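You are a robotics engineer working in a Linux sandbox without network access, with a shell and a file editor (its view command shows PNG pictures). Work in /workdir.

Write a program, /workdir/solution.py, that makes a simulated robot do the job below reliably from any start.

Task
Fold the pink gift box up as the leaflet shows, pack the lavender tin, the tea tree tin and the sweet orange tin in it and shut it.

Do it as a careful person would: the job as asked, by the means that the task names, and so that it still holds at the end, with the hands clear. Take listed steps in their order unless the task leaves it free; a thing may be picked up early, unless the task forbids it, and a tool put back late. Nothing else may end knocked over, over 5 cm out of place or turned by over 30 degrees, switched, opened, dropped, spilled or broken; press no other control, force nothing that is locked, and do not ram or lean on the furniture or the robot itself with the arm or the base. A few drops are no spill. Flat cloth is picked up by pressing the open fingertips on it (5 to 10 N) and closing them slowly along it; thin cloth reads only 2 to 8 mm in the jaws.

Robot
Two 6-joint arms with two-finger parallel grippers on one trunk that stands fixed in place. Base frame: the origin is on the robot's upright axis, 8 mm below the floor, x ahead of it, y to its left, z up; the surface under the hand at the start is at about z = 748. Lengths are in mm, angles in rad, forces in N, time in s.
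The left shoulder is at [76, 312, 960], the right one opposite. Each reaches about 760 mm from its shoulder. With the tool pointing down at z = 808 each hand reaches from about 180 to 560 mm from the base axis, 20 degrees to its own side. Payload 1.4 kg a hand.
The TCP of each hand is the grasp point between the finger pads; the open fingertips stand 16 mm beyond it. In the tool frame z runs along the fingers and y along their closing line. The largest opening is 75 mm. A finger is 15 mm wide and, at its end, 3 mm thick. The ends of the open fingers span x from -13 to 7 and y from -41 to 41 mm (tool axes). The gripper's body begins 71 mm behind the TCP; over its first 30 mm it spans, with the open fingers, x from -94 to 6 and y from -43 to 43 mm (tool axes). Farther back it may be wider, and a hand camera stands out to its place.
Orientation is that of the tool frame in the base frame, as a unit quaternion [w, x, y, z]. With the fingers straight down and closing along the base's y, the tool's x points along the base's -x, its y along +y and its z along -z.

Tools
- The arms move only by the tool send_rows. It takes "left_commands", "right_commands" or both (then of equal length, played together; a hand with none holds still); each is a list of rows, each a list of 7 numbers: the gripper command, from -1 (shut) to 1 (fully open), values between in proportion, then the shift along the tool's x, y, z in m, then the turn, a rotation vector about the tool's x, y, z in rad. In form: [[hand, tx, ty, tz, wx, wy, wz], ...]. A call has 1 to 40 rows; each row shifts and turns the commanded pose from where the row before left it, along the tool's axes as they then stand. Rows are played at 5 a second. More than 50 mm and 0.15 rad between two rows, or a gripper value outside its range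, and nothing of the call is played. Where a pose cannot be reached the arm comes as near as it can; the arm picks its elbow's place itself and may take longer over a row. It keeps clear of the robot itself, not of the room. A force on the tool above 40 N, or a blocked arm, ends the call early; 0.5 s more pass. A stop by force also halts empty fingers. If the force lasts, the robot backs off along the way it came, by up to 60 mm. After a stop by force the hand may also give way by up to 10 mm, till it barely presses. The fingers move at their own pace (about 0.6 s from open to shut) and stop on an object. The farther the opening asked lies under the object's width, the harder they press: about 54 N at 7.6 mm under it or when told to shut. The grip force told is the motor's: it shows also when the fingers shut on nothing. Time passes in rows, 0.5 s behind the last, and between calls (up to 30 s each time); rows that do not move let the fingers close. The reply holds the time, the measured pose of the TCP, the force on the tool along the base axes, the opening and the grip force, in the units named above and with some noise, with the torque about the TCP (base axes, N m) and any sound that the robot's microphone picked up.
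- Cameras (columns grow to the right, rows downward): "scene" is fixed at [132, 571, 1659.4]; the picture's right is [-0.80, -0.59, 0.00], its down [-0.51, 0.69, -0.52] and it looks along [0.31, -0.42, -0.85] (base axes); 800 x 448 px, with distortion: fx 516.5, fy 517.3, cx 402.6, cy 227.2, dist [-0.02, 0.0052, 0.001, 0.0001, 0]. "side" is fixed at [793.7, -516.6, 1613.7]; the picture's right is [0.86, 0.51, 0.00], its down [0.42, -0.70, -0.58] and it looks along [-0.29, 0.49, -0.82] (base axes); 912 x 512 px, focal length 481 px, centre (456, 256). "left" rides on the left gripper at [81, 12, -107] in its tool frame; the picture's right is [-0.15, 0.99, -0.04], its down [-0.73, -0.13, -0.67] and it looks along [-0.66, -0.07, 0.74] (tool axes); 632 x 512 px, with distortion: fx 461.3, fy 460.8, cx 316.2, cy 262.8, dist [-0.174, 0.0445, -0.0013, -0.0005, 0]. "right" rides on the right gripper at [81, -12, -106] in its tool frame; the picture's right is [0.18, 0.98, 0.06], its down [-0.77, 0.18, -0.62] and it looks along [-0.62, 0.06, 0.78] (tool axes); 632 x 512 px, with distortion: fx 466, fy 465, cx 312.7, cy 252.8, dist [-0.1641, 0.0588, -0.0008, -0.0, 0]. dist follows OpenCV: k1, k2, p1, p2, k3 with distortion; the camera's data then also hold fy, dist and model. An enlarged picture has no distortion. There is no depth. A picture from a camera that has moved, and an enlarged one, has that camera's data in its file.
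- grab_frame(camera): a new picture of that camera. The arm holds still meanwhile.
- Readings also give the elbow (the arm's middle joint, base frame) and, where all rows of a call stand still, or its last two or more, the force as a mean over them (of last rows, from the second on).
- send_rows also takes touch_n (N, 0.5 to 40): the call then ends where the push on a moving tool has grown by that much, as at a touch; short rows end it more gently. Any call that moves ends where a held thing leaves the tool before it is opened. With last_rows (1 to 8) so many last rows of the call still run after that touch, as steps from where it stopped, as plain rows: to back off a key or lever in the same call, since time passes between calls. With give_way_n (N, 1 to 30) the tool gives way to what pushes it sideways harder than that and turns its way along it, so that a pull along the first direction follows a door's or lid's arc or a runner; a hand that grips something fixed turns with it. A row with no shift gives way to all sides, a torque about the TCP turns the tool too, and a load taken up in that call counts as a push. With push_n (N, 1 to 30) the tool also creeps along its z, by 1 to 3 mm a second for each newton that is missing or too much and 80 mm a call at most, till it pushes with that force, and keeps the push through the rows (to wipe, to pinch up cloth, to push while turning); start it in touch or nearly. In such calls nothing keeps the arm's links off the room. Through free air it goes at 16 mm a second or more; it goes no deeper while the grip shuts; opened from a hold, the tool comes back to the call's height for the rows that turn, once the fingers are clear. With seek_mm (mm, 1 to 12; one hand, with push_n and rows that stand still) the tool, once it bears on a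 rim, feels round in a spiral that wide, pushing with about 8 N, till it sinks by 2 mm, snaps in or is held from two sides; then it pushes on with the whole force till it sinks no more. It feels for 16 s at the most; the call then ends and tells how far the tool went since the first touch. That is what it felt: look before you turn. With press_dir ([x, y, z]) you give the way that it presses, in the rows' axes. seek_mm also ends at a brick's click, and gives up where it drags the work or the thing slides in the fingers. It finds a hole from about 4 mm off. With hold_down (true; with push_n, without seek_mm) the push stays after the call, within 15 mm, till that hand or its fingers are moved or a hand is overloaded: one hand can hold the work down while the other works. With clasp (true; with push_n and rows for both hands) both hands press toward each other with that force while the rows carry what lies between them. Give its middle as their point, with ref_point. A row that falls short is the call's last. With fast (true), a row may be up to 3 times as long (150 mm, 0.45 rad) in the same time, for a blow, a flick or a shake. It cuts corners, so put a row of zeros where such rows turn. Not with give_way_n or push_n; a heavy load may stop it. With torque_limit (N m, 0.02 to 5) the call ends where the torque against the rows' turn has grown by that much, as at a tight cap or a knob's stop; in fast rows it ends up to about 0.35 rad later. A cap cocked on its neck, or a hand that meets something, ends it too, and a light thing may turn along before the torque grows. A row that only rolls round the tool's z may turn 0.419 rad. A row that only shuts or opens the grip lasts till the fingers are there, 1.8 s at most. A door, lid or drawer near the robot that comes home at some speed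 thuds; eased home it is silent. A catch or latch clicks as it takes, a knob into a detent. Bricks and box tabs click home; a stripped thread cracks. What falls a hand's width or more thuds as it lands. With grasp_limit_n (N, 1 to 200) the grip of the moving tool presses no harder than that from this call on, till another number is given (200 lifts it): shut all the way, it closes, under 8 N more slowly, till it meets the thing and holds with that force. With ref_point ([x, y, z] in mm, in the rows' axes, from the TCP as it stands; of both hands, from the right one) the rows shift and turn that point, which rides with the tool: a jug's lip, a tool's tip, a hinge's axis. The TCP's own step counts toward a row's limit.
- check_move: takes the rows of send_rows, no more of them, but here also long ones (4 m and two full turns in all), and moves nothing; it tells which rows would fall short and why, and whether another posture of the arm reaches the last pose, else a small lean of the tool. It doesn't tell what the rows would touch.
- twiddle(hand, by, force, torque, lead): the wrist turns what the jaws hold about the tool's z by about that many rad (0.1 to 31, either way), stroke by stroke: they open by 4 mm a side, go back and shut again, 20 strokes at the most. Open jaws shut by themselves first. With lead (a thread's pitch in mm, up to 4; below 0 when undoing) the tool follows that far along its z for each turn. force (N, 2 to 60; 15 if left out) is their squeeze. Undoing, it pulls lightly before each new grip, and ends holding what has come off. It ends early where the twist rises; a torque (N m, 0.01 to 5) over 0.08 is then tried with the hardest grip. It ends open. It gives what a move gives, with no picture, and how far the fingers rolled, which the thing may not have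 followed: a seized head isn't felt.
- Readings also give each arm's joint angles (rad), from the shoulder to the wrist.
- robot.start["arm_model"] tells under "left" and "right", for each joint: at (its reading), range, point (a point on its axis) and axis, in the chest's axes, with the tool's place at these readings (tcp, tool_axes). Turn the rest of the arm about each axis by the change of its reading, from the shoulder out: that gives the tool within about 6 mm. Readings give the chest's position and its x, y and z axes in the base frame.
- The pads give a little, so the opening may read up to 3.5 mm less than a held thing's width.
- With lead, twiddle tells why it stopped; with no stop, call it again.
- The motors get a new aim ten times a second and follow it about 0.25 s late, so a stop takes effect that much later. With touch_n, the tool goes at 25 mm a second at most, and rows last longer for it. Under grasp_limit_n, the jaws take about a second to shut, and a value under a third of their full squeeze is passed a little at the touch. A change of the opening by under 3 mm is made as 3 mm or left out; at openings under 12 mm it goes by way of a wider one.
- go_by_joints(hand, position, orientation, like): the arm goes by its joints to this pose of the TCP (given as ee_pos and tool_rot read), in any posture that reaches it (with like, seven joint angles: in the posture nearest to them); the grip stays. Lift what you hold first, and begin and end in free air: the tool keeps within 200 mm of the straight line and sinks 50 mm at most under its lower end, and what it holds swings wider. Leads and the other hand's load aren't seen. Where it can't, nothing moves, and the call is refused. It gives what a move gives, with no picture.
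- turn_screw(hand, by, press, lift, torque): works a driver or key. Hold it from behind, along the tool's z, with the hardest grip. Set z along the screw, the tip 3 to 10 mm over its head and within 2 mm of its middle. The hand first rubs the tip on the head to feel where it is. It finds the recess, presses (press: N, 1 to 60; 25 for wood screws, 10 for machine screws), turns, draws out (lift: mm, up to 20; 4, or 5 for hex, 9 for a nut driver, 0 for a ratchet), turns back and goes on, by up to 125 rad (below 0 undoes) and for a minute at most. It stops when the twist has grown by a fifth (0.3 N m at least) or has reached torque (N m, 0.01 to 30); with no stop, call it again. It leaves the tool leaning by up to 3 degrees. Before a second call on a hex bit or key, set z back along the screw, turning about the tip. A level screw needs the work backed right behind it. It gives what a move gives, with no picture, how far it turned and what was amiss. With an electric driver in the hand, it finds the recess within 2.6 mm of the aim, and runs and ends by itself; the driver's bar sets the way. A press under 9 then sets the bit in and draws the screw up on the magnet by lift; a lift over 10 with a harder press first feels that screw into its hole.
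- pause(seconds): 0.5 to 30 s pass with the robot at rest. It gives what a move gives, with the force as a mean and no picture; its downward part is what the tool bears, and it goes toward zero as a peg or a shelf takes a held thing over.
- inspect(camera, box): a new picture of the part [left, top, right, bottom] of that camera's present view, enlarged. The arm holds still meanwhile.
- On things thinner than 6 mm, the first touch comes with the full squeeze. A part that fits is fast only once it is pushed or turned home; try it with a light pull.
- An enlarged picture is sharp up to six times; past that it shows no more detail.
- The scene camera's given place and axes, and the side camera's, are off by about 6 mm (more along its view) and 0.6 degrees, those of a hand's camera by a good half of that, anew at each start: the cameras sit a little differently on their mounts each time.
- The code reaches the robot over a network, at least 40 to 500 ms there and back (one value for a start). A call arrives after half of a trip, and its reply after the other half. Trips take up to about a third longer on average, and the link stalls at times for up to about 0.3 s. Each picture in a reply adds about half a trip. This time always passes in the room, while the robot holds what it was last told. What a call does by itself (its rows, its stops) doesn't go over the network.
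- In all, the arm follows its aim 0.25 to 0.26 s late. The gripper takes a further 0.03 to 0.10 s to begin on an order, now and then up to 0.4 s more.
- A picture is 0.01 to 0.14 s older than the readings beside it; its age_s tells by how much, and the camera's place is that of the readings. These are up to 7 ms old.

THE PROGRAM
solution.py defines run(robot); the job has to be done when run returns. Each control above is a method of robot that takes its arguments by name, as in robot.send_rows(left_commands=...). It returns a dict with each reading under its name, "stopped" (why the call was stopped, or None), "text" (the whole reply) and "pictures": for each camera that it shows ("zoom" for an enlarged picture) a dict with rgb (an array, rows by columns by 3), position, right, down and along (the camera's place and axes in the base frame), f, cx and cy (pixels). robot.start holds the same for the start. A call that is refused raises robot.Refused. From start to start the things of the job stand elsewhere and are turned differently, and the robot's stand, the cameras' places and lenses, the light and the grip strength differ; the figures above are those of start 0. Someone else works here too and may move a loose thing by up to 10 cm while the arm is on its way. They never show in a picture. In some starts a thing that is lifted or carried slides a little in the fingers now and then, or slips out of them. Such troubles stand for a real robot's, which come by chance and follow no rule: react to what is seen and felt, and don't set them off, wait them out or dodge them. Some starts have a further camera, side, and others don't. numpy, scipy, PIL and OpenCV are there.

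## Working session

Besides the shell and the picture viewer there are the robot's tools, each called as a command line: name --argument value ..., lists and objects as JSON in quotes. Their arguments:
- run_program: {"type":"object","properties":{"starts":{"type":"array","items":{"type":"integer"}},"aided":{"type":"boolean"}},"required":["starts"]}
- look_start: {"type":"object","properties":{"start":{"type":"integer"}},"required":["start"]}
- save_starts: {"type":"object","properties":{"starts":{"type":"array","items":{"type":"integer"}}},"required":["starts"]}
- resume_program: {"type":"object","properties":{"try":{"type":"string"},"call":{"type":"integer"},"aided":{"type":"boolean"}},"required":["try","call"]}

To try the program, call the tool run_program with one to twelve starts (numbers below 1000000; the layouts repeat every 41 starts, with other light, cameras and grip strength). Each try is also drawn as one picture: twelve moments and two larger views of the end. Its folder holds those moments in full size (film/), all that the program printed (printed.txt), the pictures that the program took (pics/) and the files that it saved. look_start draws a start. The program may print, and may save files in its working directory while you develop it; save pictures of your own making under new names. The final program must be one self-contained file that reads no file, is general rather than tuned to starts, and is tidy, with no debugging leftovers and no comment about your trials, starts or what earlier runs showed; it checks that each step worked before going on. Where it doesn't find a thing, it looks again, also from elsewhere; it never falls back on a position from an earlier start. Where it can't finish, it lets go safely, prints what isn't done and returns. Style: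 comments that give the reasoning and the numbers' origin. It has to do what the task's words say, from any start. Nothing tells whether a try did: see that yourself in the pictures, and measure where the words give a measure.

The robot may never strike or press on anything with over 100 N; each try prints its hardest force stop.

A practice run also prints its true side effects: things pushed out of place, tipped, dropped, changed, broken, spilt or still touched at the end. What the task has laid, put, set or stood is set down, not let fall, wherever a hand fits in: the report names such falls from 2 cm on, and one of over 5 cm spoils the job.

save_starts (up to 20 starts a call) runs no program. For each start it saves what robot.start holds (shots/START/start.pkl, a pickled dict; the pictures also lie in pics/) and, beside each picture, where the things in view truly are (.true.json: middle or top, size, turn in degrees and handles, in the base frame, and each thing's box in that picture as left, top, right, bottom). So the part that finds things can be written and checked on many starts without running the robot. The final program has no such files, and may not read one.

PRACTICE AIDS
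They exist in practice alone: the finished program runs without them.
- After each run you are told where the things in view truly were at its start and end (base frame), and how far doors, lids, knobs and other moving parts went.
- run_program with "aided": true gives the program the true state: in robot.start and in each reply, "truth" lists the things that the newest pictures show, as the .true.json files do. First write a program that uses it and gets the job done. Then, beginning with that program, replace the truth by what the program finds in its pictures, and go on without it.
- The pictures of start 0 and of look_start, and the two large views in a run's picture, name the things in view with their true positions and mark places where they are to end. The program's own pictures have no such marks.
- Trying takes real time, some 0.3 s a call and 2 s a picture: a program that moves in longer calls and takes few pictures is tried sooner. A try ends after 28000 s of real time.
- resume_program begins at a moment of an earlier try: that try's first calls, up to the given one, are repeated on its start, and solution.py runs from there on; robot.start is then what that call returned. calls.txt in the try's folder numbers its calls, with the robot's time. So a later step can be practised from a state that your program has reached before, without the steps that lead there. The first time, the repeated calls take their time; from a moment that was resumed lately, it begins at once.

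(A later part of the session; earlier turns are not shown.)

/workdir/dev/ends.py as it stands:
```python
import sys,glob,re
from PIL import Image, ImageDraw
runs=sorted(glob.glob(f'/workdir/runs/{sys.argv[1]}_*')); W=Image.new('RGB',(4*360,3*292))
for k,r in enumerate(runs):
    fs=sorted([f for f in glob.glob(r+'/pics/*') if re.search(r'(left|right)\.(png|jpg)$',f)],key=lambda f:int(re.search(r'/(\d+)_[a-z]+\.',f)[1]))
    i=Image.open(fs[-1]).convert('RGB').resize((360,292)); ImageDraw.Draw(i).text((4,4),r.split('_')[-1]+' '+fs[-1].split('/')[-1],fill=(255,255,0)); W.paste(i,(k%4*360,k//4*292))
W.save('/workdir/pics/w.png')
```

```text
truly, parts that move: pink gift box right back ear turns from 90 (shut) to 0 (open) degrees: 0 at the start, -48.6 to 146.8 on the way, 89.4 at the end; pink gift box right side turns from 90 (shut) to 0 (open) degrees: 0 at the start, 0 to 154.3 on the way, 90.1 at the end; pink gift box right lid wing turns from 90 (shut) to 0 (open) degrees: 0 at the start, 0 to 158.9 on the way, 89.4 at the end; pink gift box right front ear turns from 90 (shut) to 0 (open) degrees: -0 at the start, -48.2 to 147.7 on the way, 89.6 at the end; pink gift box back wall turns from 90 (shut) to 0 (open) degrees: -0 at the start, -2 to 90.6 on the way, 87.2 at the end; pink gift box lid turns from 90 (shut) to 0 (open) degrees: -0 at the start, -0.2 to 91.5 on the way, 91.1 at the end; pink gift box front wall turns from 90 (shut) to 0 (open) degrees: -0 at the start, -2.8 to 90.6 on the way, 89.4 at the end; pink gift box wall top turns from 90 (shut) to 0 (open) degrees: -0 at the start, -0.1 to 97.8 on the way, 84.7 at the end
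The box is folded, packed and shut.

start 1081: the program ran to its end; ended at 2530 s after 1582 calls; force stops 0; side effects: none; picture: runs/116_start1081/film.png
truly, at the start (base frame, mm): pink gift box middle [422.0, -240.0, 750.0], turned 169.0 degrees; lavender tin middle [606.0, 89.0, 762.0], turned 96.0 degrees; pink gift box inside top [421.0, -241.0, 752.0], turned 169.0 degrees; tea tree tin middle [522.0, 118.0, 762.0], turned 19.0 degrees; sweet orange tin middle [448.0, 97.0, 762.0], turned 0.0 degrees; pink gift box right side middle [303.0, -217.0, 750.0], turned to -0.0 degrees (shut 90.0, open 0.0); pink gift box right back ear middle [287.0, -301.0, 750.0], turned to 0.0 degrees (shut 90.0, open 0.0); pink gift box right front ear middle [320.0, -131.0, 750.0], turned to -0.0 degrees (shut 90.0, open 0.0); pink gift box back wall middle [406.0, -324.0, 750.0], turned to -0.0 degrees (shut 90.0, open 0.0); pink gift box front wall middle [438.0, -155.0, 750.0], turned to -0.0 degrees (shut 90.0, open 0.0); pink gift box wall top middle [443.0, -128.0, 750.0], turned to -0.0 degrees (shut 90.0, open 0.0); pink gift box right lid wing middle [282.0, -385.0, 750.0], turned to 0.0 degrees (shut 90.0, open 0.0); pink gift box inner wall middle [448.0, -102.0, 750.0], turned to -0.0 degrees (shut 90.0, open 0.0); pink gift box lid middle [390.0, -403.0, 750.0], turned to -0.0 degrees (shut 90.0, open 0.0); pink gift box left side middle [540.0, -262.0, 750.0], turned to 0.0 degrees (shut 90.0, open 0.0); pink gift box left back ear middle [524.0, -346.0, 750.0], turned to 0.0 degrees (shut 90.0, open 0.0)
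truly, at the end (base frame, mm): pink gift box middle [419.0, -73.0, 750.0], turned 170.0 degrees; lavender tin middle [476.0, -86.0, 760.0], turned 92.0 degrees; pink gift box inside top [419.0, -74.0, 752.0], turned 170.0 degrees; tea tree tin middle [359.0, -67.0, 760.0], turned 125.0 degrees; pink gift box right back ear middle [340.0, -118.0, 774.0], turned to 89.4 degrees (shut 90.0, open 0.0); pink gift box back wall middle [408.0, -134.0, 774.0], turned to 87.3 degrees (shut 90.0, open 0.0); pink gift box left back ear middle [478.0, -142.0, 774.0], turned to 89.4 degrees (shut 90.0, open 0.0); pink gift box lid middle [418.0, -80.0, 798.0], turned to 92.5 degrees (shut 90.0, open 0.0); pink gift box right lid wing middle [328.0, -61.0, 781.0], turned to 90.3 degrees (shut 90.0, open 0.0); pink gift box right side middle [324.0, -56.0, 774.0], turned to 89.9 degrees (shut 90.0, open 0.0); pink gift box left lid wing middle [508.0, -92.0, 781.0], turned to 92.2 degrees (shut 90.0, open 0.0); pink gift box left side middle [514.0, -89.0, 774.0], turned to 89.4 degrees (shut 90.0, open 0.0); pink gift box wall top middle [429.0, -15.0, 798.0], turned to 89.9 degrees (shut 90.0, open 0.0); pink gift box lid flap middle [427.0, -23.0, 779.0], turned to 87.0 degrees (shut 90.0, open 0.0); tin tray middle [517.0, 99.0, 754.0], turned -89.0 degrees; pink gift box right front ear middle [362.0, -3.0, 774.0], turned to 89.6 degrees (shut 90.0, open 0.0)
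truly, parts that move: pink gift box right side turns from 90 (shut) to 0 (open) degrees: -0 at the start, -0 to 154 on the way, 89.9 at the end; pink gift box right back ear turns from 90 (shut) to 0 (open) degrees: 0 at the start, -47.9 to 137 on the way, 89.4 at the end; pink gift box right front ear turns from 90 (shut) to 0 (open) degrees: -0 at the start, -47.5 to 137.3 on the way, 89.6 at the end; pink gift box back wall turns from 90 (shut) to 0 (open) degrees: -0 at the start, -0.3 to 90.6 on the way, 87.3 at the end; pink gift box front wall turns from 90 (shut) to 0 (open) degrees: -0 at the start, -2.6 to 91.4 on the way, 89.4 at the end; pink gift box wall top turns from 90 (shut) to 0 (open) degrees: -0 at the start, -0 to 98 on the way, 89.9 at the end; pink gift box right lid wing turns from 90 (shut) to 0 (open) degrees: 0 at the start, 0 to 155.2 on the way, 90.3 at the end; pink gift box inner wall turns from 90 (shut) to 0 (open) degrees: -0 at the start, -0 to 108.3 on the way, 89.2 at the end
Backing off: the fingers do not get down over the front wall
Backing off: the top of the front wall does not give
Backing off: the top of the front wall does not give
Backing off: the fingers do not get down over the front wall
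The box is folded, packed and shut.

start 1082: the program ran to its end; ended at 1948 s after 1222 calls; force stops 0; side effects: none; picture: runs/116_start1082/film.png
truly, at the start (base frame, mm): pink gift box middle [432.0, -145.0, 735.0], turned -171.0 degrees; lavender tin middle [400.0, 144.0, 747.0], turned -79.0 degrees; pink gift box inside top [433.0, -147.0, 736.0], turned -171.0 degrees; tea tree tin middle [545.0, 233.0, 747.0], turned -89.0 degrees; sweet orange tin middle [457.0, 197.0, 747.0], turned -135.0 degrees; pink gift box right front ear middle [300.0, -77.0, 735.0], turned to -0.0 degrees (shut 90.0, open 0.0); pink gift box right side middle [313.0, -164.0, 735.0], turned to 0.0 degrees (shut 90.0, open 0.0); pink gift box front wall middle [419.0, -60.0, 735.0], turned to -0.0 degrees (shut 90.0, open 0.0); tin tray middle [485.0, 201.0, 739.0], turned -50.0 degrees; pink gift box right back ear middle [327.0, -248.0, 735.0], turned to 0.0 degrees (shut 90.0, open 0.0); pink gift box wall top middle [415.0, -33.0, 735.0], turned to -0.0 degrees (shut 90.0, open 0.0); pink gift box inner wall middle [411.0, -7.0, 735.0], turned to -0.0 degrees (shut 90.0, open 0.0); pink gift box back wall middle [446.0, -230.0, 735.0], turned to -0.0 degrees (shut 90.0, open 0.0); pink gift box right lid wing middle [350.0, -329.0, 735.0], turned to 0.0 degrees (shut 90.0, open 0.0); pink gift box left front ear middle [538.0, -40.0, 735.0], turned to -0.0 degrees (shut 90.0, open 0.0); pink gift box lid middle [458.0, -309.0, 735.0], turned to -0.0 degrees (shut 90.0, open 0.0)
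truly, at the end (base frame, mm): pink gift box middle [385.0, -93.0, 735.0], turned 178.0 degrees; lavender tin middle [441.0, -97.0, 745.0], turned -119.0 degrees; pink gift box inside top [385.0, -95.0, 736.0], turned 178.0 degrees; tea tree tin middle [329.0, -95.0, 745.0], turned 162.0 degrees; sweet orange tin middle [385.0, -96.0, 745.0], turned -171.0 degrees; pink gift box right back ear middle [314.0, -150.0, 759.0], turned to 89.4 degrees (shut 90.0, open 0.0); pink gift box back wall middle [384.0, -156.0, 759.0], turned to 87.4 degrees (shut 90.0, open 0.0); tin tray middle [485.0, 201.0, 739.0], turned -50.0 degrees; pink gift box left back ear middle [453.0, -154.0, 759.0], turned to 89.4 degrees (shut 90.0, open 0.0); pink gift box lid middle [385.0, -100.0, 783.0], turned to 92.5 degrees (shut 90.0, open 0.0); pink gift box right lid wing middle [294.0, -95.0, 765.0], turned to 93.8 degrees (shut 90.0, open 0.0); pink gift box right side middle [289.0, -90.0, 759.0], turned to 90.0 degrees (shut 90.0, open 0.0); pink gift box left lid wing middle [476.0, -100.0, 765.0], turned to 93.4 degrees (shut 90.0, open 0.0); pink gift box left side middle [482.0, -96.0, 759.0], turned to 89.9 degrees (shut 90.0, open 0.0); pink gift box wall top middle [387.0, -35.0, 783.0], turned to 90.0 degrees (shut 90.0, open 0.0); pink gift box lid flap middle [387.0, -43.0, 763.0], turned to 87.0 degrees (shut 90.0, open 0.0)
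truly, parts that move: pink gift box right front ear turns from 90 (shut) to 0 (open) degrees: -0 at the start, -67.6 to 136.7 on the way, 89.6 at the end; pink gift box right side turns from 90 (shut) to 0 (open) degrees: 0 at the start, 0 to 159.8 on the way, 90 at the end; pink gift box front wall turns from 90 (shut) to 0 (open) degrees: -0 at the start, -3 to 90.7 on the way, 89.4 at the end; pink gift box right back ear turns from 90 (shut) to 0 (open) degrees: 0 at the start, -67.9 to 146.5 on the way, 89.4 at the end; pink gift box wall top turns from 90 (shut) to 0 (open) degrees: -0 at the start, -0 to 97.1 on the way, 90 at the end; pink gift box inner wall turns from 90 (shut) to 0 (open) degrees: -0 at the start, -0 to 110.3 on the way, 89.1 at the end; pink gift box back wall turns from 90 (shut) to 0 (open) degrees: -0 at the start, -0.3 to 90.6 on the way, 87.4 at the end; pink gift box right lid wing turns from 90 (shut) to 0 (open) degrees: 0 at the start, 0 to 160.7 on the way, 93.8 at the end
The box is folded, packed and shut.

start 1084: the program ran to its end; ended at 2203 s after 1390 calls; force stops 0; side effects: none; picture: runs/116_start1084/film.png
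truly, at the start (base frame, mm): pink gift box middle [495.0, -85.0, 745.0], turned -155.0 degrees; lavender tin middle [440.0, 213.0, 757.0], turned -11.0 degrees; pink gift box inside top [496.0, -87.0, 746.0], turned -155.0 degrees; tea tree tin middle [414.0, 400.0, 757.0], turned -140.0 degrees; sweet orange tin middle [423.0, 280.0, 757.0], turned -51.0 degrees; pink gift box right front ear middle [349.0, -56.0, 745.0], turned to -0.0 degrees (shut 90.0, open 0.0); pink gift box right side middle [385.0, -136.0, 745.0], turned to 0.0 degrees (shut 90.0, open 0.0); tin tray middle [436.0, 301.0, 749.0], turned -164.0 degrees; pink gift box front wall middle [459.0, -7.0, 745.0], turned to -0.0 degrees (shut 90.0, open 0.0); pink gift box wall top middle [448.0, 18.0, 745.0], turned to -0.0 degrees (shut 90.0, open 0.0); pink gift box right back ear middle [421.0, -213.0, 745.0], turned to 0.0 degrees (shut 90.0, open 0.0); pink gift box inner wall middle [436.0, 42.0, 745.0], turned to -0.0 degrees (shut 90.0, open 0.0); pink gift box back wall middle [531.0, -163.0, 745.0], turned to -0.0 degrees (shut 90.0, open 0.0); pink gift box right lid wing middle [466.0, -284.0, 745.0], turned to 0.0 degrees (shut 90.0, open 0.0); pink gift box left front ear middle [568.0, 45.0, 745.0], turned to -0.0 degrees (shut 90.0, open 0.0); pink gift box lid middle [565.0, -236.0, 745.0], turned to -0.0 degrees (shut 90.0, open 0.0)
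truly, at the end (base frame, mm): pink gift box middle [391.0, -47.0, 745.0], turned 177.0 degrees; lavender tin middle [444.0, -55.0, 755.0], turned 110.0 degrees; pink gift box inside top [391.0, -48.0, 746.0], turned 177.0 degrees; tea tree tin middle [334.0, -49.0, 755.0], turned -120.0 degrees; sweet orange tin middle [391.0, -52.0, 755.0], turned -51.0 degrees; tin tray middle [436.0, 301.0, 749.0], turned -164.0 degrees; pink gift box right back ear middle [319.0, -102.0, 769.0], turned to 89.4 degrees (shut 90.0, open 0.0); pink gift box back wall middle [388.0, -109.0, 769.0], turned to 87.2 degrees (shut 90.0, open 0.0); pink gift box left back ear middle [458.0, -108.0, 769.0], turned to 89.4 degrees (shut 90.0, open 0.0); pink gift box lid middle [391.0, -54.0, 795.0], turned to 91.0 degrees (shut 90.0, open 0.0); pink gift box right lid wing middle [299.0, -46.0, 777.0], turned to 89.1 degrees (shut 90.0, open 0.0); pink gift box right side middle [294.0, -42.0, 769.0], turned to 89.4 degrees (shut 90.0, open 0.0); box leaflet middle [684.0, 363.0, 876.0], turned -94.0 degrees; pink gift box left lid wing middle [483.0, -55.0, 777.0], turned to 88.8 degrees (shut 90.0, open 0.0); pink gift box wall top middle [394.0, 12.0, 793.0], turned to 87.0 degrees (shut 90.0, open 0.0); pink gift box right front ear middle [326.0, 15.0, 769.0], turned to 89.6 degrees (shut 90.0, open 0.0)
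truly, parts that move: pink gift box right front ear turns from 90 (shut) to 0 (open) degrees: -0 at the start, -28.2 to 138.4 on the way, 89.6 at the end; pink gift box right side turns from 90 (shut) to 0 (open) degrees: 0 at the start, 0 to 148.6 on the way, 89.4 at the end; pink gift box front wall turns from 90 (shut) to 0 (open) degrees: -0 at the start, -3.1 to 90.6 on the way, 89.4 at the end; pink gift box wall top turns from 90 (shut) to 0 (open) degrees: -0 at the start, -0 to 98 on the way, 87 at the end; pink gift box right back ear turns from 90 (shut) to 0 (open) degrees: 0 at the start, -28.6 to 138.2 on the way, 89.4 at the end; pink gift box inner wall turns from 90 (shut) to 0 (open) degrees: -0 at the start, -0 to 110.4 on the way, 92.1 at the end; pink gift box back wall turns from 90 (shut) to 0 (open) degrees: -0 at the start, -0.4 to 90.5 on the way, 87.2 at the end; pink gift box right lid wing turns from 90 (shut) to 0 (open) degrees: 0 at the start, 0 to 155.1 on the way, 89.1 at the end
The box is folded, packed and shut.

start 1085: the program ran to its end; ended at 2510 s after 1370 calls; force stops 0; side effects: none; picture: runs/116_start1085/film.png
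truly, at the start (base frame, mm): pink gift box middle [456.0, -67.0, 740.0], turned -179.0 degrees; lavender tin middle [450.0, 378.0, 752.0], turned 107.0 degrees; pink gift box inside top [456.0, -68.0, 741.0], turned -179.0 degrees; tea tree tin middle [557.0, 224.0, 752.0], turned -82.0 degrees; sweet orange tin middle [504.0, 287.0, 752.0], turned 23.0 degrees; pink gift box right side middle [335.0, -68.0, 740.0], turned to 0.0 degrees (shut 90.0, open 0.0); pink gift box right front ear middle [334.0, 20.0, 740.0], turned to -0.0 degrees (shut 90.0, open 0.0); pink gift box right back ear middle [336.0, -153.0, 740.0], turned to 0.0 degrees (shut 90.0, open 0.0); pink gift box front wall middle [455.0, 19.0, 740.0], turned to -0.0 degrees (shut 90.0, open 0.0); pink gift box wall top middle [455.0, 47.0, 740.0], turned to -0.0 degrees (shut 90.0, open 0.0); pink gift box inner wall middle [454.0, 73.0, 740.0], turned to -0.0 degrees (shut 90.0, open 0.0); pink gift box right lid wing middle [348.0, -237.0, 740.0], turned to 0.0 degrees (shut 90.0, open 0.0); pink gift box back wall middle [456.0, -152.0, 740.0], turned to -0.0 degrees (shut 90.0, open 0.0); pink gift box lid middle [457.0, -233.0, 740.0], turned to -0.0 degrees (shut 90.0, open 0.0); pink gift box left side middle [576.0, -66.0, 740.0], turned to 0.0 degrees (shut 90.0, open 0.0); pink gift box left front ear middle [575.0, 22.0, 740.0], turned to -0.0 degrees (shut 90.0, open 0.0)
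truly, at the end (base frame, mm): pink gift box middle [363.0, -70.0, 740.0], turned 177.0 degrees; lavender tin middle [421.0, -77.0, 750.0], turned 125.0 degrees; pink gift box inside top [363.0, -72.0, 741.0], turned 177.0 degrees; tea tree tin middle [306.0, -72.0, 750.0], turned -9.0 degrees; sweet orange tin middle [364.0, -75.0, 750.0], turned 123.0 degrees; tin tray middle [509.0, 306.0, 744.0], turned 30.0 degrees; pink gift box back wall middle [361.0, -133.0, 764.0], turned to 87.2 degrees (shut 90.0, open 0.0); pink gift box right back ear middle [291.0, -125.0, 764.0], turned to 89.4 degrees (shut 90.0, open 0.0); pink gift box left back ear middle [430.0, -131.0, 763.0], turned to 89.4 degrees (shut 90.0, open 0.0); pink gift box lid middle [363.0, -77.0, 790.0], turned to 90.7 degrees (shut 90.0, open 0.0); pink gift box right lid wing middle [271.0, -70.0, 772.0], turned to 90.1 degrees (shut 90.0, open 0.0); pink gift box right side middle [267.0, -66.0, 764.0], turned to 89.4 degrees (shut 90.0, open 0.0); pink gift box left lid wing middle [453.0, -78.0, 772.0], turned to 96.2 degrees (shut 90.0, open 0.0); pink gift box left side middle [460.0, -74.0, 764.0], turned to 90.4 degrees (shut 90.0, open 0.0); pink gift box wall top middle [366.0, -11.0, 788.0], turned to 86.8 degrees (shut 90.0, open 0.0); pink gift box lid flap middle [366.0, -20.0, 772.0], turned to 88.6 degrees (shut 90.0, open 0.0)
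truly, parts that move: pink gift box right side turns from 90 (shut) to 0 (open) degrees: 0 at the start, 0 to 148.9 on the way, 89.4 at the end; pink gift box right front ear turns from 90 (shut) to 0 (open) degrees: -0 at the start, -29.5 to 138.5 on the way, 89.6 at the end; pink gift box right back ear turns from 90 (shut) to 0 (open) degrees: 0 at the start, -30.1 to 148 on the way, 89.4 at the end; pink gift box front wall turns from 90 (shut) to 0 (open) degrees: -0 at the start, -3.5 to 90.6 on the way, 89.4 at the end; pink gift box wall top turns from 90 (shut) to 0 (open) degrees: -0 at the start, -0.1 to 98.3 on the way, 86.8 at the end; pink gift box inner wall turns from 90 (shut) to 0 (open) degrees: -0 at the start, -0 to 107.6 on the way, 92.4 at the end; pink gift box right lid wing turns from 90 (shut) to 0 (open) degrees: 0 at the start, 0 to 155.4 on the way, 90.1 at the end; pink gift box back wall turns from 90 (shut) to 0 (open) degrees: -0 at the start, -1.5 to 90.6 on the way, 87.2 at the end
The box is folded, packed and shut.
```

View /workdir/runs/116_start1081/film.png

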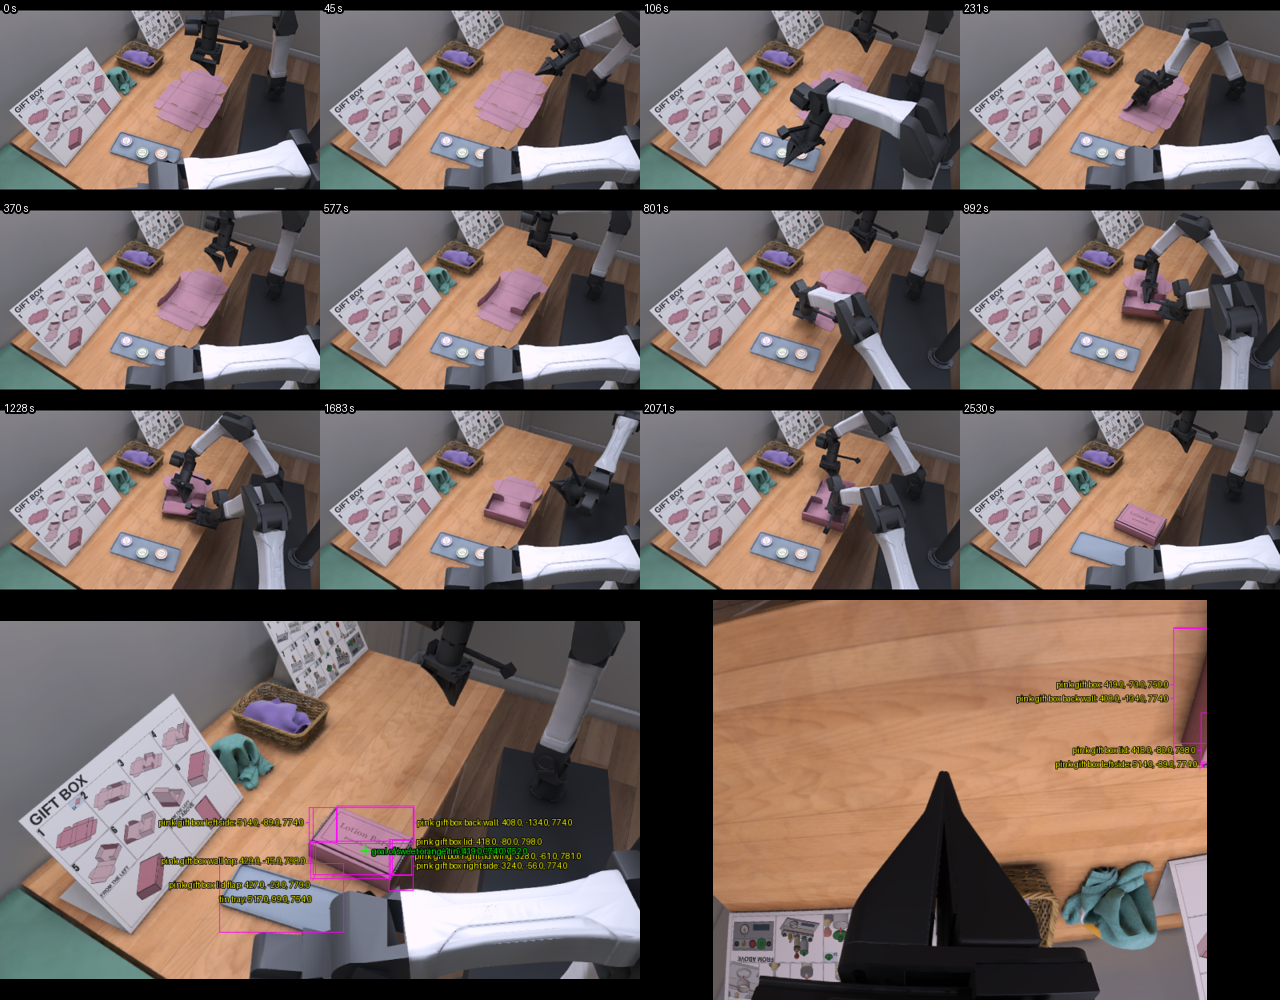

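```bash
cd /workdir && ls runs/116_start1081/pics | grep -v json | sort -n | tail -70 | tr '\n' ' '; ls runs/116_start1081/film; tail -3 runs/116_start1081/calls.txt; cat dev/pp.py
```

```text
1114_right.png 1134_right.png 1141_right.png 1142_zoom.png 1148_right.png 1168_right.png 1175_right.png 1176_zoom.png 1179_right.png 1200_right.png 1205_right.png 1206_zoom.png 1211_right.png 1214_right.png 1215_zoom.png 1218_right.png 1238_right.png 1243_right.png 1244_zoom.png 1250_right.png 1270_right.png 1275_right.png 1276_zoom.png 1279_right.png 1299_right.png 1304_right.png 1305_zoom.png 1311_right.png 1331_right.png 1336_right.png 1337_zoom.png 1340_right.png 1345_right.png 1346_zoom.png 1351_left.png 1362_right.png 1388_right.png 1393_right.png 1394_zoom.png 1401_left.png 1412_right.png 1432_right.png 1437_right.png 1438_zoom.png 1443_left.png 1448_left.png 1469_right.png 1470_zoom.png 1473_right.png 1478_left.png 1483_right.png 1499_right.png 1500_zoom.png 1507_left.png 1532_right.png 1533_zoom.png 1536_right.png 1543_left.png 1550_left.png 1571_right.png 1572_zoom.png 1576_right.png 1579_right.png 1582_right.png 1585_right.png 1590_left.png 1601_right.png 1641_right.png 1646_right.png 1647_zoom.png 00_0s.png
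01_45s.png
02_106s.png
03_231s.png
04_370s.png
05_577s.png
06_801s.png
07_992s.png
08_1228s.png
09_1683s.png
10_2071s.png
11_2530s.png
1580 2527.9 s send_rows
1581 2528.1 s check_move
1582 2530.0 s send_rows
# pp.py RUNDIR lo hi [filter] [max]: sheet of the program's own pictures
import sys,glob,os
from PIL import Image, ImageDraw
d,lo,hi=sys.argv[1],int(sys.argv[2]),int(sys.argv[3]); flt=sys.argv[4] if len(sys.argv)>4 else ''; mx=int(sys.argv[5]) if len(sys.argv)>5 else 12
fs=sorted((int(os.path.basename(f).split('_')[0]),f) for f in glob.glob(f'/workdir/runs/{d}/pics/*.png'))
fs=[f for n,f in fs if lo<=n<=hi and flt in os.path.basename(f)]; print(len(fs),' '.join(os.path.basename(f)[:-4] for f in fs[:60]))
fs=fs[:mx]; h=225 if flt=='zoom' else 324
W=Image.new('RGB',(1600,h*((len(fs)+3)//4)))
for k,f in enumerate(fs):
    i=Image.open(f).convert('RGB'); i.thumbnail((400,h)); ImageDraw.Draw(i).text((3,3),os.path.basename(f),fill='yellow'); W.paste(i,(k%4*400,k//4*h))
W.save('/workdir/pics/w.png')
```

```bash
cd /workdir && python3 dev/pp.py 116_start1081 1530 1650 t.png 12
```

```text
13 1532_right 1536_right 1543_left 1550_left 1571_right 1576_right 1579_right 1582_right 1585_right 1590_left 1601_right 1641_right 1646_right
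```

View /workdir/pics/w.png

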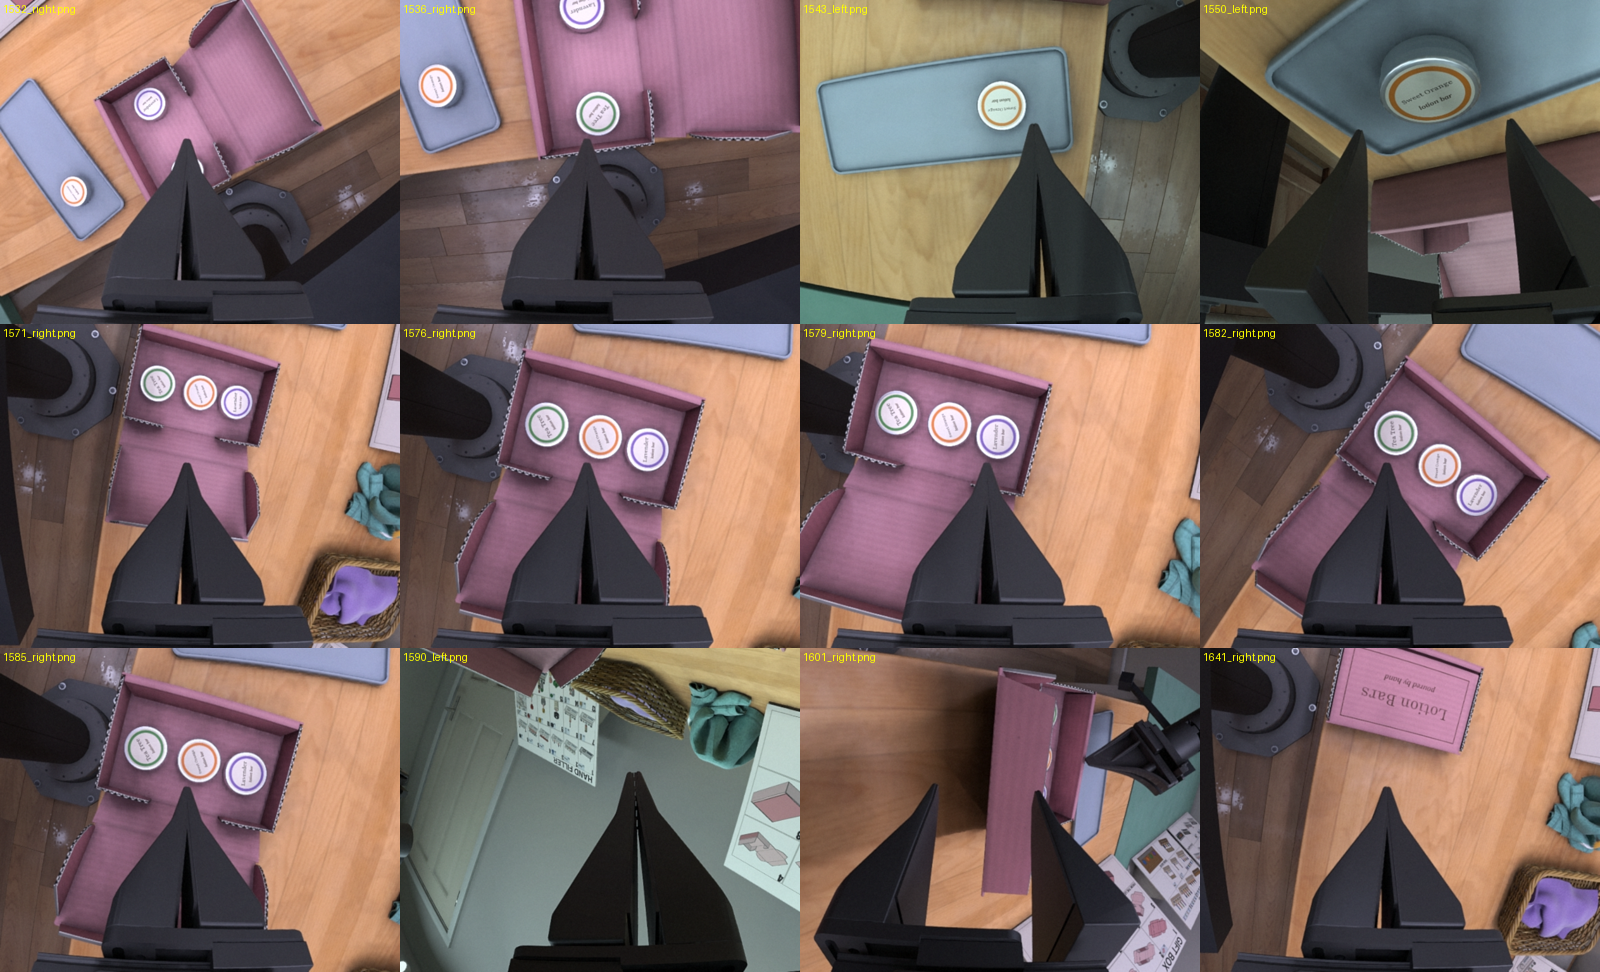

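```bash
cd /workdir && python3 dev/ends.py 116 && cp pics/w.png pics/ends116.png; cmp solution.py dev/final_115.py && echo same; df -h /workdir | tail -1
```

```text
same
/dev/vda        252G   18G   65G  22% /
```

View /workdir/pics/ends116.png

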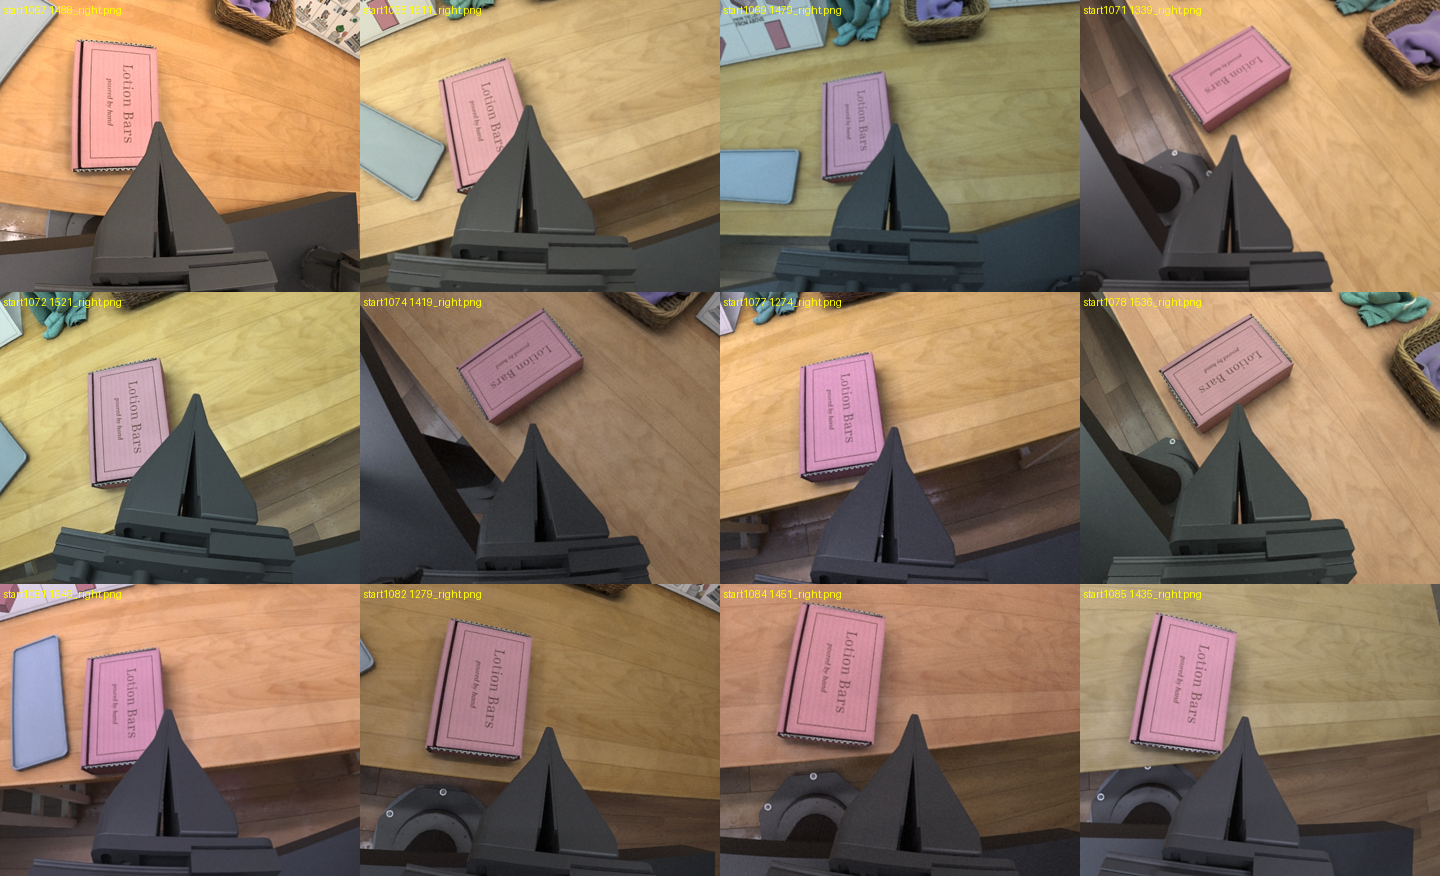

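run_program --starts '[1087,1088,1089,1091,1092,1094,1095,1096,1102,1103,1075,1079]'

```text
start 1087: the program ran to its end; ended at 1941 s after 1272 calls; force stops 0; side effects: none; picture: runs/117_start1087/film.png
truly, at the start (base frame, mm): pink gift box middle [431.0, -110.0, 740.0], turned -9.0 degrees; lavender tin middle [516.0, 214.0, 752.0], turned 29.0 degrees; pink gift box inside top [431.0, -108.0, 742.0], turned -9.0 degrees; tea tree tin middle [441.0, 216.0, 752.0], turned 5.0 degrees; sweet orange tin middle [368.0, 249.0, 752.0], turned 112.0 degrees; pink gift box left side middle [312.0, -91.0, 740.0], turned to 0.0 degrees (shut 90.0, open 0.0); pink gift box left back ear middle [325.0, -6.0, 740.0], turned to 0.0 degrees (shut 90.0, open 0.0); pink gift box left front ear middle [298.0, -177.0, 740.0], turned to -0.0 degrees (shut 90.0, open 0.0); pink gift box left lid wing middle [349.0, 75.0, 740.0], turned to 0.0 degrees (shut 90.0, open 0.0); pink gift box back wall middle [444.0, -25.0, 740.0], turned to -0.0 degrees (shut 90.0, open 0.0); pink gift box front wall middle [417.0, -194.0, 740.0], turned to -0.0 degrees (shut 90.0, open 0.0); pink gift box lid middle [457.0, 54.0, 740.0], turned to -0.0 degrees (shut 90.0, open 0.0); pink gift box wall top middle [413.0, -221.0, 740.0], turned to -0.0 degrees (shut 90.0, open 0.0); pink gift box inner wall middle [409.0, -248.0, 740.0], turned to -0.0 degrees (shut 90.0, open 0.0); pink gift box lid flap middle [469.0, 130.0, 740.0], turned to 0.0 degrees (shut 90.0, open 0.0); pink gift box right side middle [550.0, -129.0, 740.0], turned to 0.0 degrees (shut 90.0, open 0.0)
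truly, at the end (base frame, mm): pink gift box middle [364.0, -69.0, 740.0], turned 178.0 degrees; lavender tin middle [418.0, -74.0, 750.0], turned -8.0 degrees; pink gift box inside top [364.0, -71.0, 742.0], turned 178.0 degrees; tea tree tin middle [308.0, -70.0, 750.0], turned 51.0 degrees; sweet orange tin middle [361.0, -71.0, 750.0], turned 161.0 degrees; tin tray middle [449.0, 217.0, 744.0], turned -99.0 degrees; pink gift box right back ear middle [293.0, -125.0, 764.0], turned to 89.4 degrees (shut 90.0, open 0.0); pink gift box back wall middle [362.0, -132.0, 764.0], turned to 87.2 degrees (shut 90.0, open 0.0); pink gift box left back ear middle [432.0, -130.0, 764.0], turned to 89.4 degrees (shut 90.0, open 0.0); pink gift box lid middle [364.0, -76.0, 790.0], turned to 90.7 degrees (shut 90.0, open 0.0); pink gift box right lid wing middle [272.0, -70.0, 773.0], turned to 90.3 degrees (shut 90.0, open 0.0); pink gift box right side middle [268.0, -66.0, 764.0], turned to 89.7 degrees (shut 90.0, open 0.0); pink gift box left lid wing middle [455.0, -76.0, 773.0], turned to 92.8 degrees (shut 90.0, open 0.0); pink gift box left side middle [461.0, -72.0, 764.0], turned to 89.3 degrees (shut 90.0, open 0.0); pink gift box wall top middle [366.0, -11.0, 788.0], turned to 87.4 degrees (shut 90.0, open 0.0); pink gift box lid flap middle [366.0, -19.0, 773.0], turned to 88.6 degrees (shut 90.0, open 0.0)
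truly, parts that move: pink gift box left side turns from 90 (shut) to 0 (open) degrees: 0 at the start, 0 to 148.5 on the way, 89.3 at the end; pink gift box left back ear turns from 90 (shut) to 0 (open) degrees: 0 at the start, -28.5 to 138.9 on the way, 89.4 at the end; pink gift box left front ear turns from 90 (shut) to 0 (open) degrees: -0 at the start, -28 to 157.3 on the way, 89.6 at the end; pink gift box left lid wing turns from 90 (shut) to 0 (open) degrees: 0 at the start, 0 to 159.3 on the way, 92.8 at the end; pink gift box back wall turns from 90 (shut) to 0 (open) degrees: -0 at the start, -0.3 to 90.6 on the way, 87.2 at the end; pink gift box front wall turns from 90 (shut) to 0 (open) degrees: -0 at the start, -3.4 to 90.6 on the way, 89.4 at the end; pink gift box lid turns from 90 (shut) to 0 (open) degrees: -0 at the start, -0.1 to 91.2 on the way, 90.7 at the end; pink gift box wall top turns from 90 (shut) to 0 (open) degrees: -0 at the start, -0.1 to 98.1 on the way, 87.4 at the end
The box is folded, packed and shut.

start 1088: the program ran to its end; ended at 2066 s after 1340 calls; force stops 0; side effects: none; picture: runs/117_start1088/film.png
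truly, at the start (base frame, mm): pink gift box middle [440.0, -93.0, 747.0], turned -177.0 degrees; lavender tin middle [468.0, 243.0, 759.0], turned -48.0 degrees; pink gift box inside top [440.0, -95.0, 749.0], turned -177.0 degrees; tea tree tin middle [384.0, 197.0, 759.0], turned 138.0 degrees; sweet orange tin middle [298.0, 183.0, 759.0], turned -31.0 degrees; pink gift box right front ear middle [316.0, -11.0, 747.0], turned to -0.0 degrees (shut 90.0, open 0.0); pink gift box right side middle [320.0, -98.0, 747.0], turned to 0.0 degrees (shut 90.0, open 0.0); tin tray middle [375.0, 215.0, 751.0], turned 121.0 degrees; pink gift box right back ear middle [324.0, -183.0, 747.0], turned to 0.0 degrees (shut 90.0, open 0.0); pink gift box front wall middle [437.0, -7.0, 747.0], turned to -0.0 degrees (shut 90.0, open 0.0); pink gift box wall top middle [435.0, 20.0, 747.0], turned to -0.0 degrees (shut 90.0, open 0.0); pink gift box inner wall middle [434.0, 47.0, 747.0], turned to -0.0 degrees (shut 90.0, open 0.0); pink gift box back wall middle [444.0, -179.0, 747.0], turned to -0.0 degrees (shut 90.0, open 0.0); pink gift box right lid wing middle [338.0, -267.0, 747.0], turned to 0.0 degrees (shut 90.0, open 0.0); pink gift box lid middle [448.0, -259.0, 747.0], turned to -0.0 degrees (shut 90.0, open 0.0); pink gift box left front ear middle [557.0, 0.0, 747.0], turned to -0.0 degrees (shut 90.0, open 0.0)
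truly, at the end (base frame, mm): pink gift box middle [389.0, -75.0, 747.0], turned 178.0 degrees; lavender tin middle [445.0, -80.0, 757.0], turned 19.0 degrees; pink gift box inside top [389.0, -77.0, 749.0], turned 178.0 degrees; tea tree tin middle [334.0, -79.0, 757.0], turned 161.0 degrees; sweet orange tin middle [390.0, -79.0, 757.0], turned -69.0 degrees; tin tray middle [375.0, 215.0, 751.0], turned 121.0 degrees; pink gift box right back ear middle [317.0, -131.0, 772.0], turned to 89.4 degrees (shut 90.0, open 0.0); pink gift box back wall middle [387.0, -138.0, 771.0], turned to 87.2 degrees (shut 90.0, open 0.0); pink gift box left back ear middle [457.0, -136.0, 772.0], turned to 89.4 degrees (shut 90.0, open 0.0); pink gift box lid middle [389.0, -82.0, 797.0], turned to 90.9 degrees (shut 90.0, open 0.0); pink gift box right lid wing middle [297.0, -76.0, 780.0], turned to 90.2 degrees (shut 90.0, open 0.0); pink gift box right side middle [292.0, -72.0, 771.0], turned to 89.4 degrees (shut 90.0, open 0.0); pink gift box left lid wing middle [480.0, -82.0, 780.0], turned to 93.2 degrees (shut 90.0, open 0.0); pink gift box left side middle [486.0, -78.0, 771.0], turned to 89.3 degrees (shut 90.0, open 0.0); pink gift box wall top middle [391.0, -16.0, 795.0], turned to 87.7 degrees (shut 90.0, open 0.0); pink gift box lid flap middle [391.0, -25.0, 779.0], turned to 88.4 degrees (shut 90.0, open 0.0)
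truly, parts that move: pink gift box right front ear turns from 90 (shut) to 0 (open) degrees: -0 at the start, -36.6 to 147.3 on the way, 89.6 at the end; pink gift box right side turns from 90 (shut) to 0 (open) degrees: 0 at the start, 0 to 150.8 on the way, 89.4 at the end; pink gift box right back ear turns from 90 (shut) to 0 (open) degrees: 0 at the start, -37.1 to 138.1 on the way, 89.4 at the end; pink gift box front wall turns from 90 (shut) to 0 (open) degrees: -0 at the start, -1.9 to 91 on the way, 89.4 at the end; pink gift box wall top turns from 90 (shut) to 0 (open) degrees: -0 at the start, -0.1 to 98.5 on the way, 87.7 at the end; pink gift box inner wall turns from 90 (shut) to 0 (open) degrees: -0 at the start, -0 to 109.2 on the way, 91.5 at the end; pink gift box back wall turns from 90 (shut) to 0 (open) degrees: -0 at the start, -1.8 to 90.5 on the way, 87.2 at the end; pink gift box right lid wing turns from 90 (shut) to 0 (open) degrees: 0 at the start, 0 to 156.2 on the way, 90.2 at the end
The box is folded, packed and shut.

start 1089: the program ran to its end; ended at 988 s after 487 calls; force stops 0; side effects: none; picture: runs/117_start1089/film.png
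truly, at the start (base frame, mm): pink gift box middle [398.0, -241.0, 740.0], turned 158.0 degrees; lavender tin middle [535.0, -17.0, 752.0], turned 134.0 degrees; pink gift box inside top [398.0, -243.0, 741.0], turned 158.0 degrees; tea tree tin middle [403.0, 82.0, 752.0], turned 103.0 degrees; sweet orange tin middle [454.0, 26.0, 752.0], turned 103.0 degrees; pink gift box right back ear middle [255.0, -276.0, 740.0], turned to 0.0 degrees (shut 90.0, open 0.0); pink gift box right side middle [286.0, -197.0, 740.0], turned to 0.0 degrees (shut 90.0, open 0.0); pink gift box back wall middle [366.0, -321.0, 740.0], turned to -0.0 degrees (shut 90.0, open 0.0); pink gift box right lid wing middle [234.0, -358.0, 740.0], turned to 0.0 degrees (shut 90.0, open 0.0); pink gift box right front ear middle [319.0, -116.0, 740.0], turned to -0.0 degrees (shut 90.0, open 0.0); pink gift box lid middle [336.0, -396.0, 740.0], turned to -0.0 degrees (shut 90.0, open 0.0); pink gift box front wall middle [430.0, -162.0, 740.0], turned to -0.0 degrees (shut 90.0, open 0.0); pink gift box wall top middle [440.0, -136.0, 740.0], turned to -0.0 degrees (shut 90.0, open 0.0); tin tray middle [467.0, 33.0, 744.0], turned -119.0 degrees; pink gift box inner wall middle [450.0, -111.0, 740.0], turned to -0.0 degrees (shut 90.0, open 0.0); pink gift box left back ear middle [478.0, -365.0, 740.0], turned to 0.0 degrees (shut 90.0, open 0.0)
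truly, at the end (base frame, mm): pink gift box middle [390.0, -234.0, 740.0], turned 171.0 degrees; lavender tin middle [535.0, -17.0, 752.0], turned 134.0 degrees; pink gift box inside top [390.0, -236.0, 742.0], turned 171.0 degrees; tea tree tin middle [403.0, 82.0, 752.0], turned 103.0 degrees; sweet orange tin middle [454.0, 26.0, 752.0], turned 103.0 degrees; pink gift box right back ear middle [264.0, -293.0, 764.0], turned to -40.5 degrees (shut 90.0, open 0.0); pink gift box right lid wing middle [255.0, -383.0, 740.0], turned to 0.0 degrees (shut 90.0, open 0.0); pink gift box lid middle [363.0, -398.0, 740.0], turned to 0.0 degrees (shut 90.0, open 0.0); pink gift box lid flap middle [351.0, -473.0, 740.0], turned to -0.0 degrees (shut 90.0, open 0.0); pink gift box back wall middle [376.0, -319.0, 740.0], turned to -0.0 degrees (shut 90.0, open 0.0); pink gift box right side middle [295.0, -219.0, 764.0], turned to 89.0 degrees (shut 90.0, open 0.0); pink gift box left back ear middle [488.0, -331.0, 765.0], turned to -38.2 degrees (shut 90.0, open 0.0); pink gift box left lid wing middle [471.0, -419.0, 740.0], turned to 0.0 degrees (shut 90.0, open 0.0); pink gift box left side middle [484.0, -250.0, 764.0], turned to 92.7 degrees (shut 90.0, open 0.0); pink gift box right front ear middle [289.0, -136.0, 764.0], turned to -40.1 degrees (shut 90.0, open 0.0); pink gift box front wall middle [404.0, -150.0, 740.0], turned to -0.0 degrees (shut 90.0, open 0.0)
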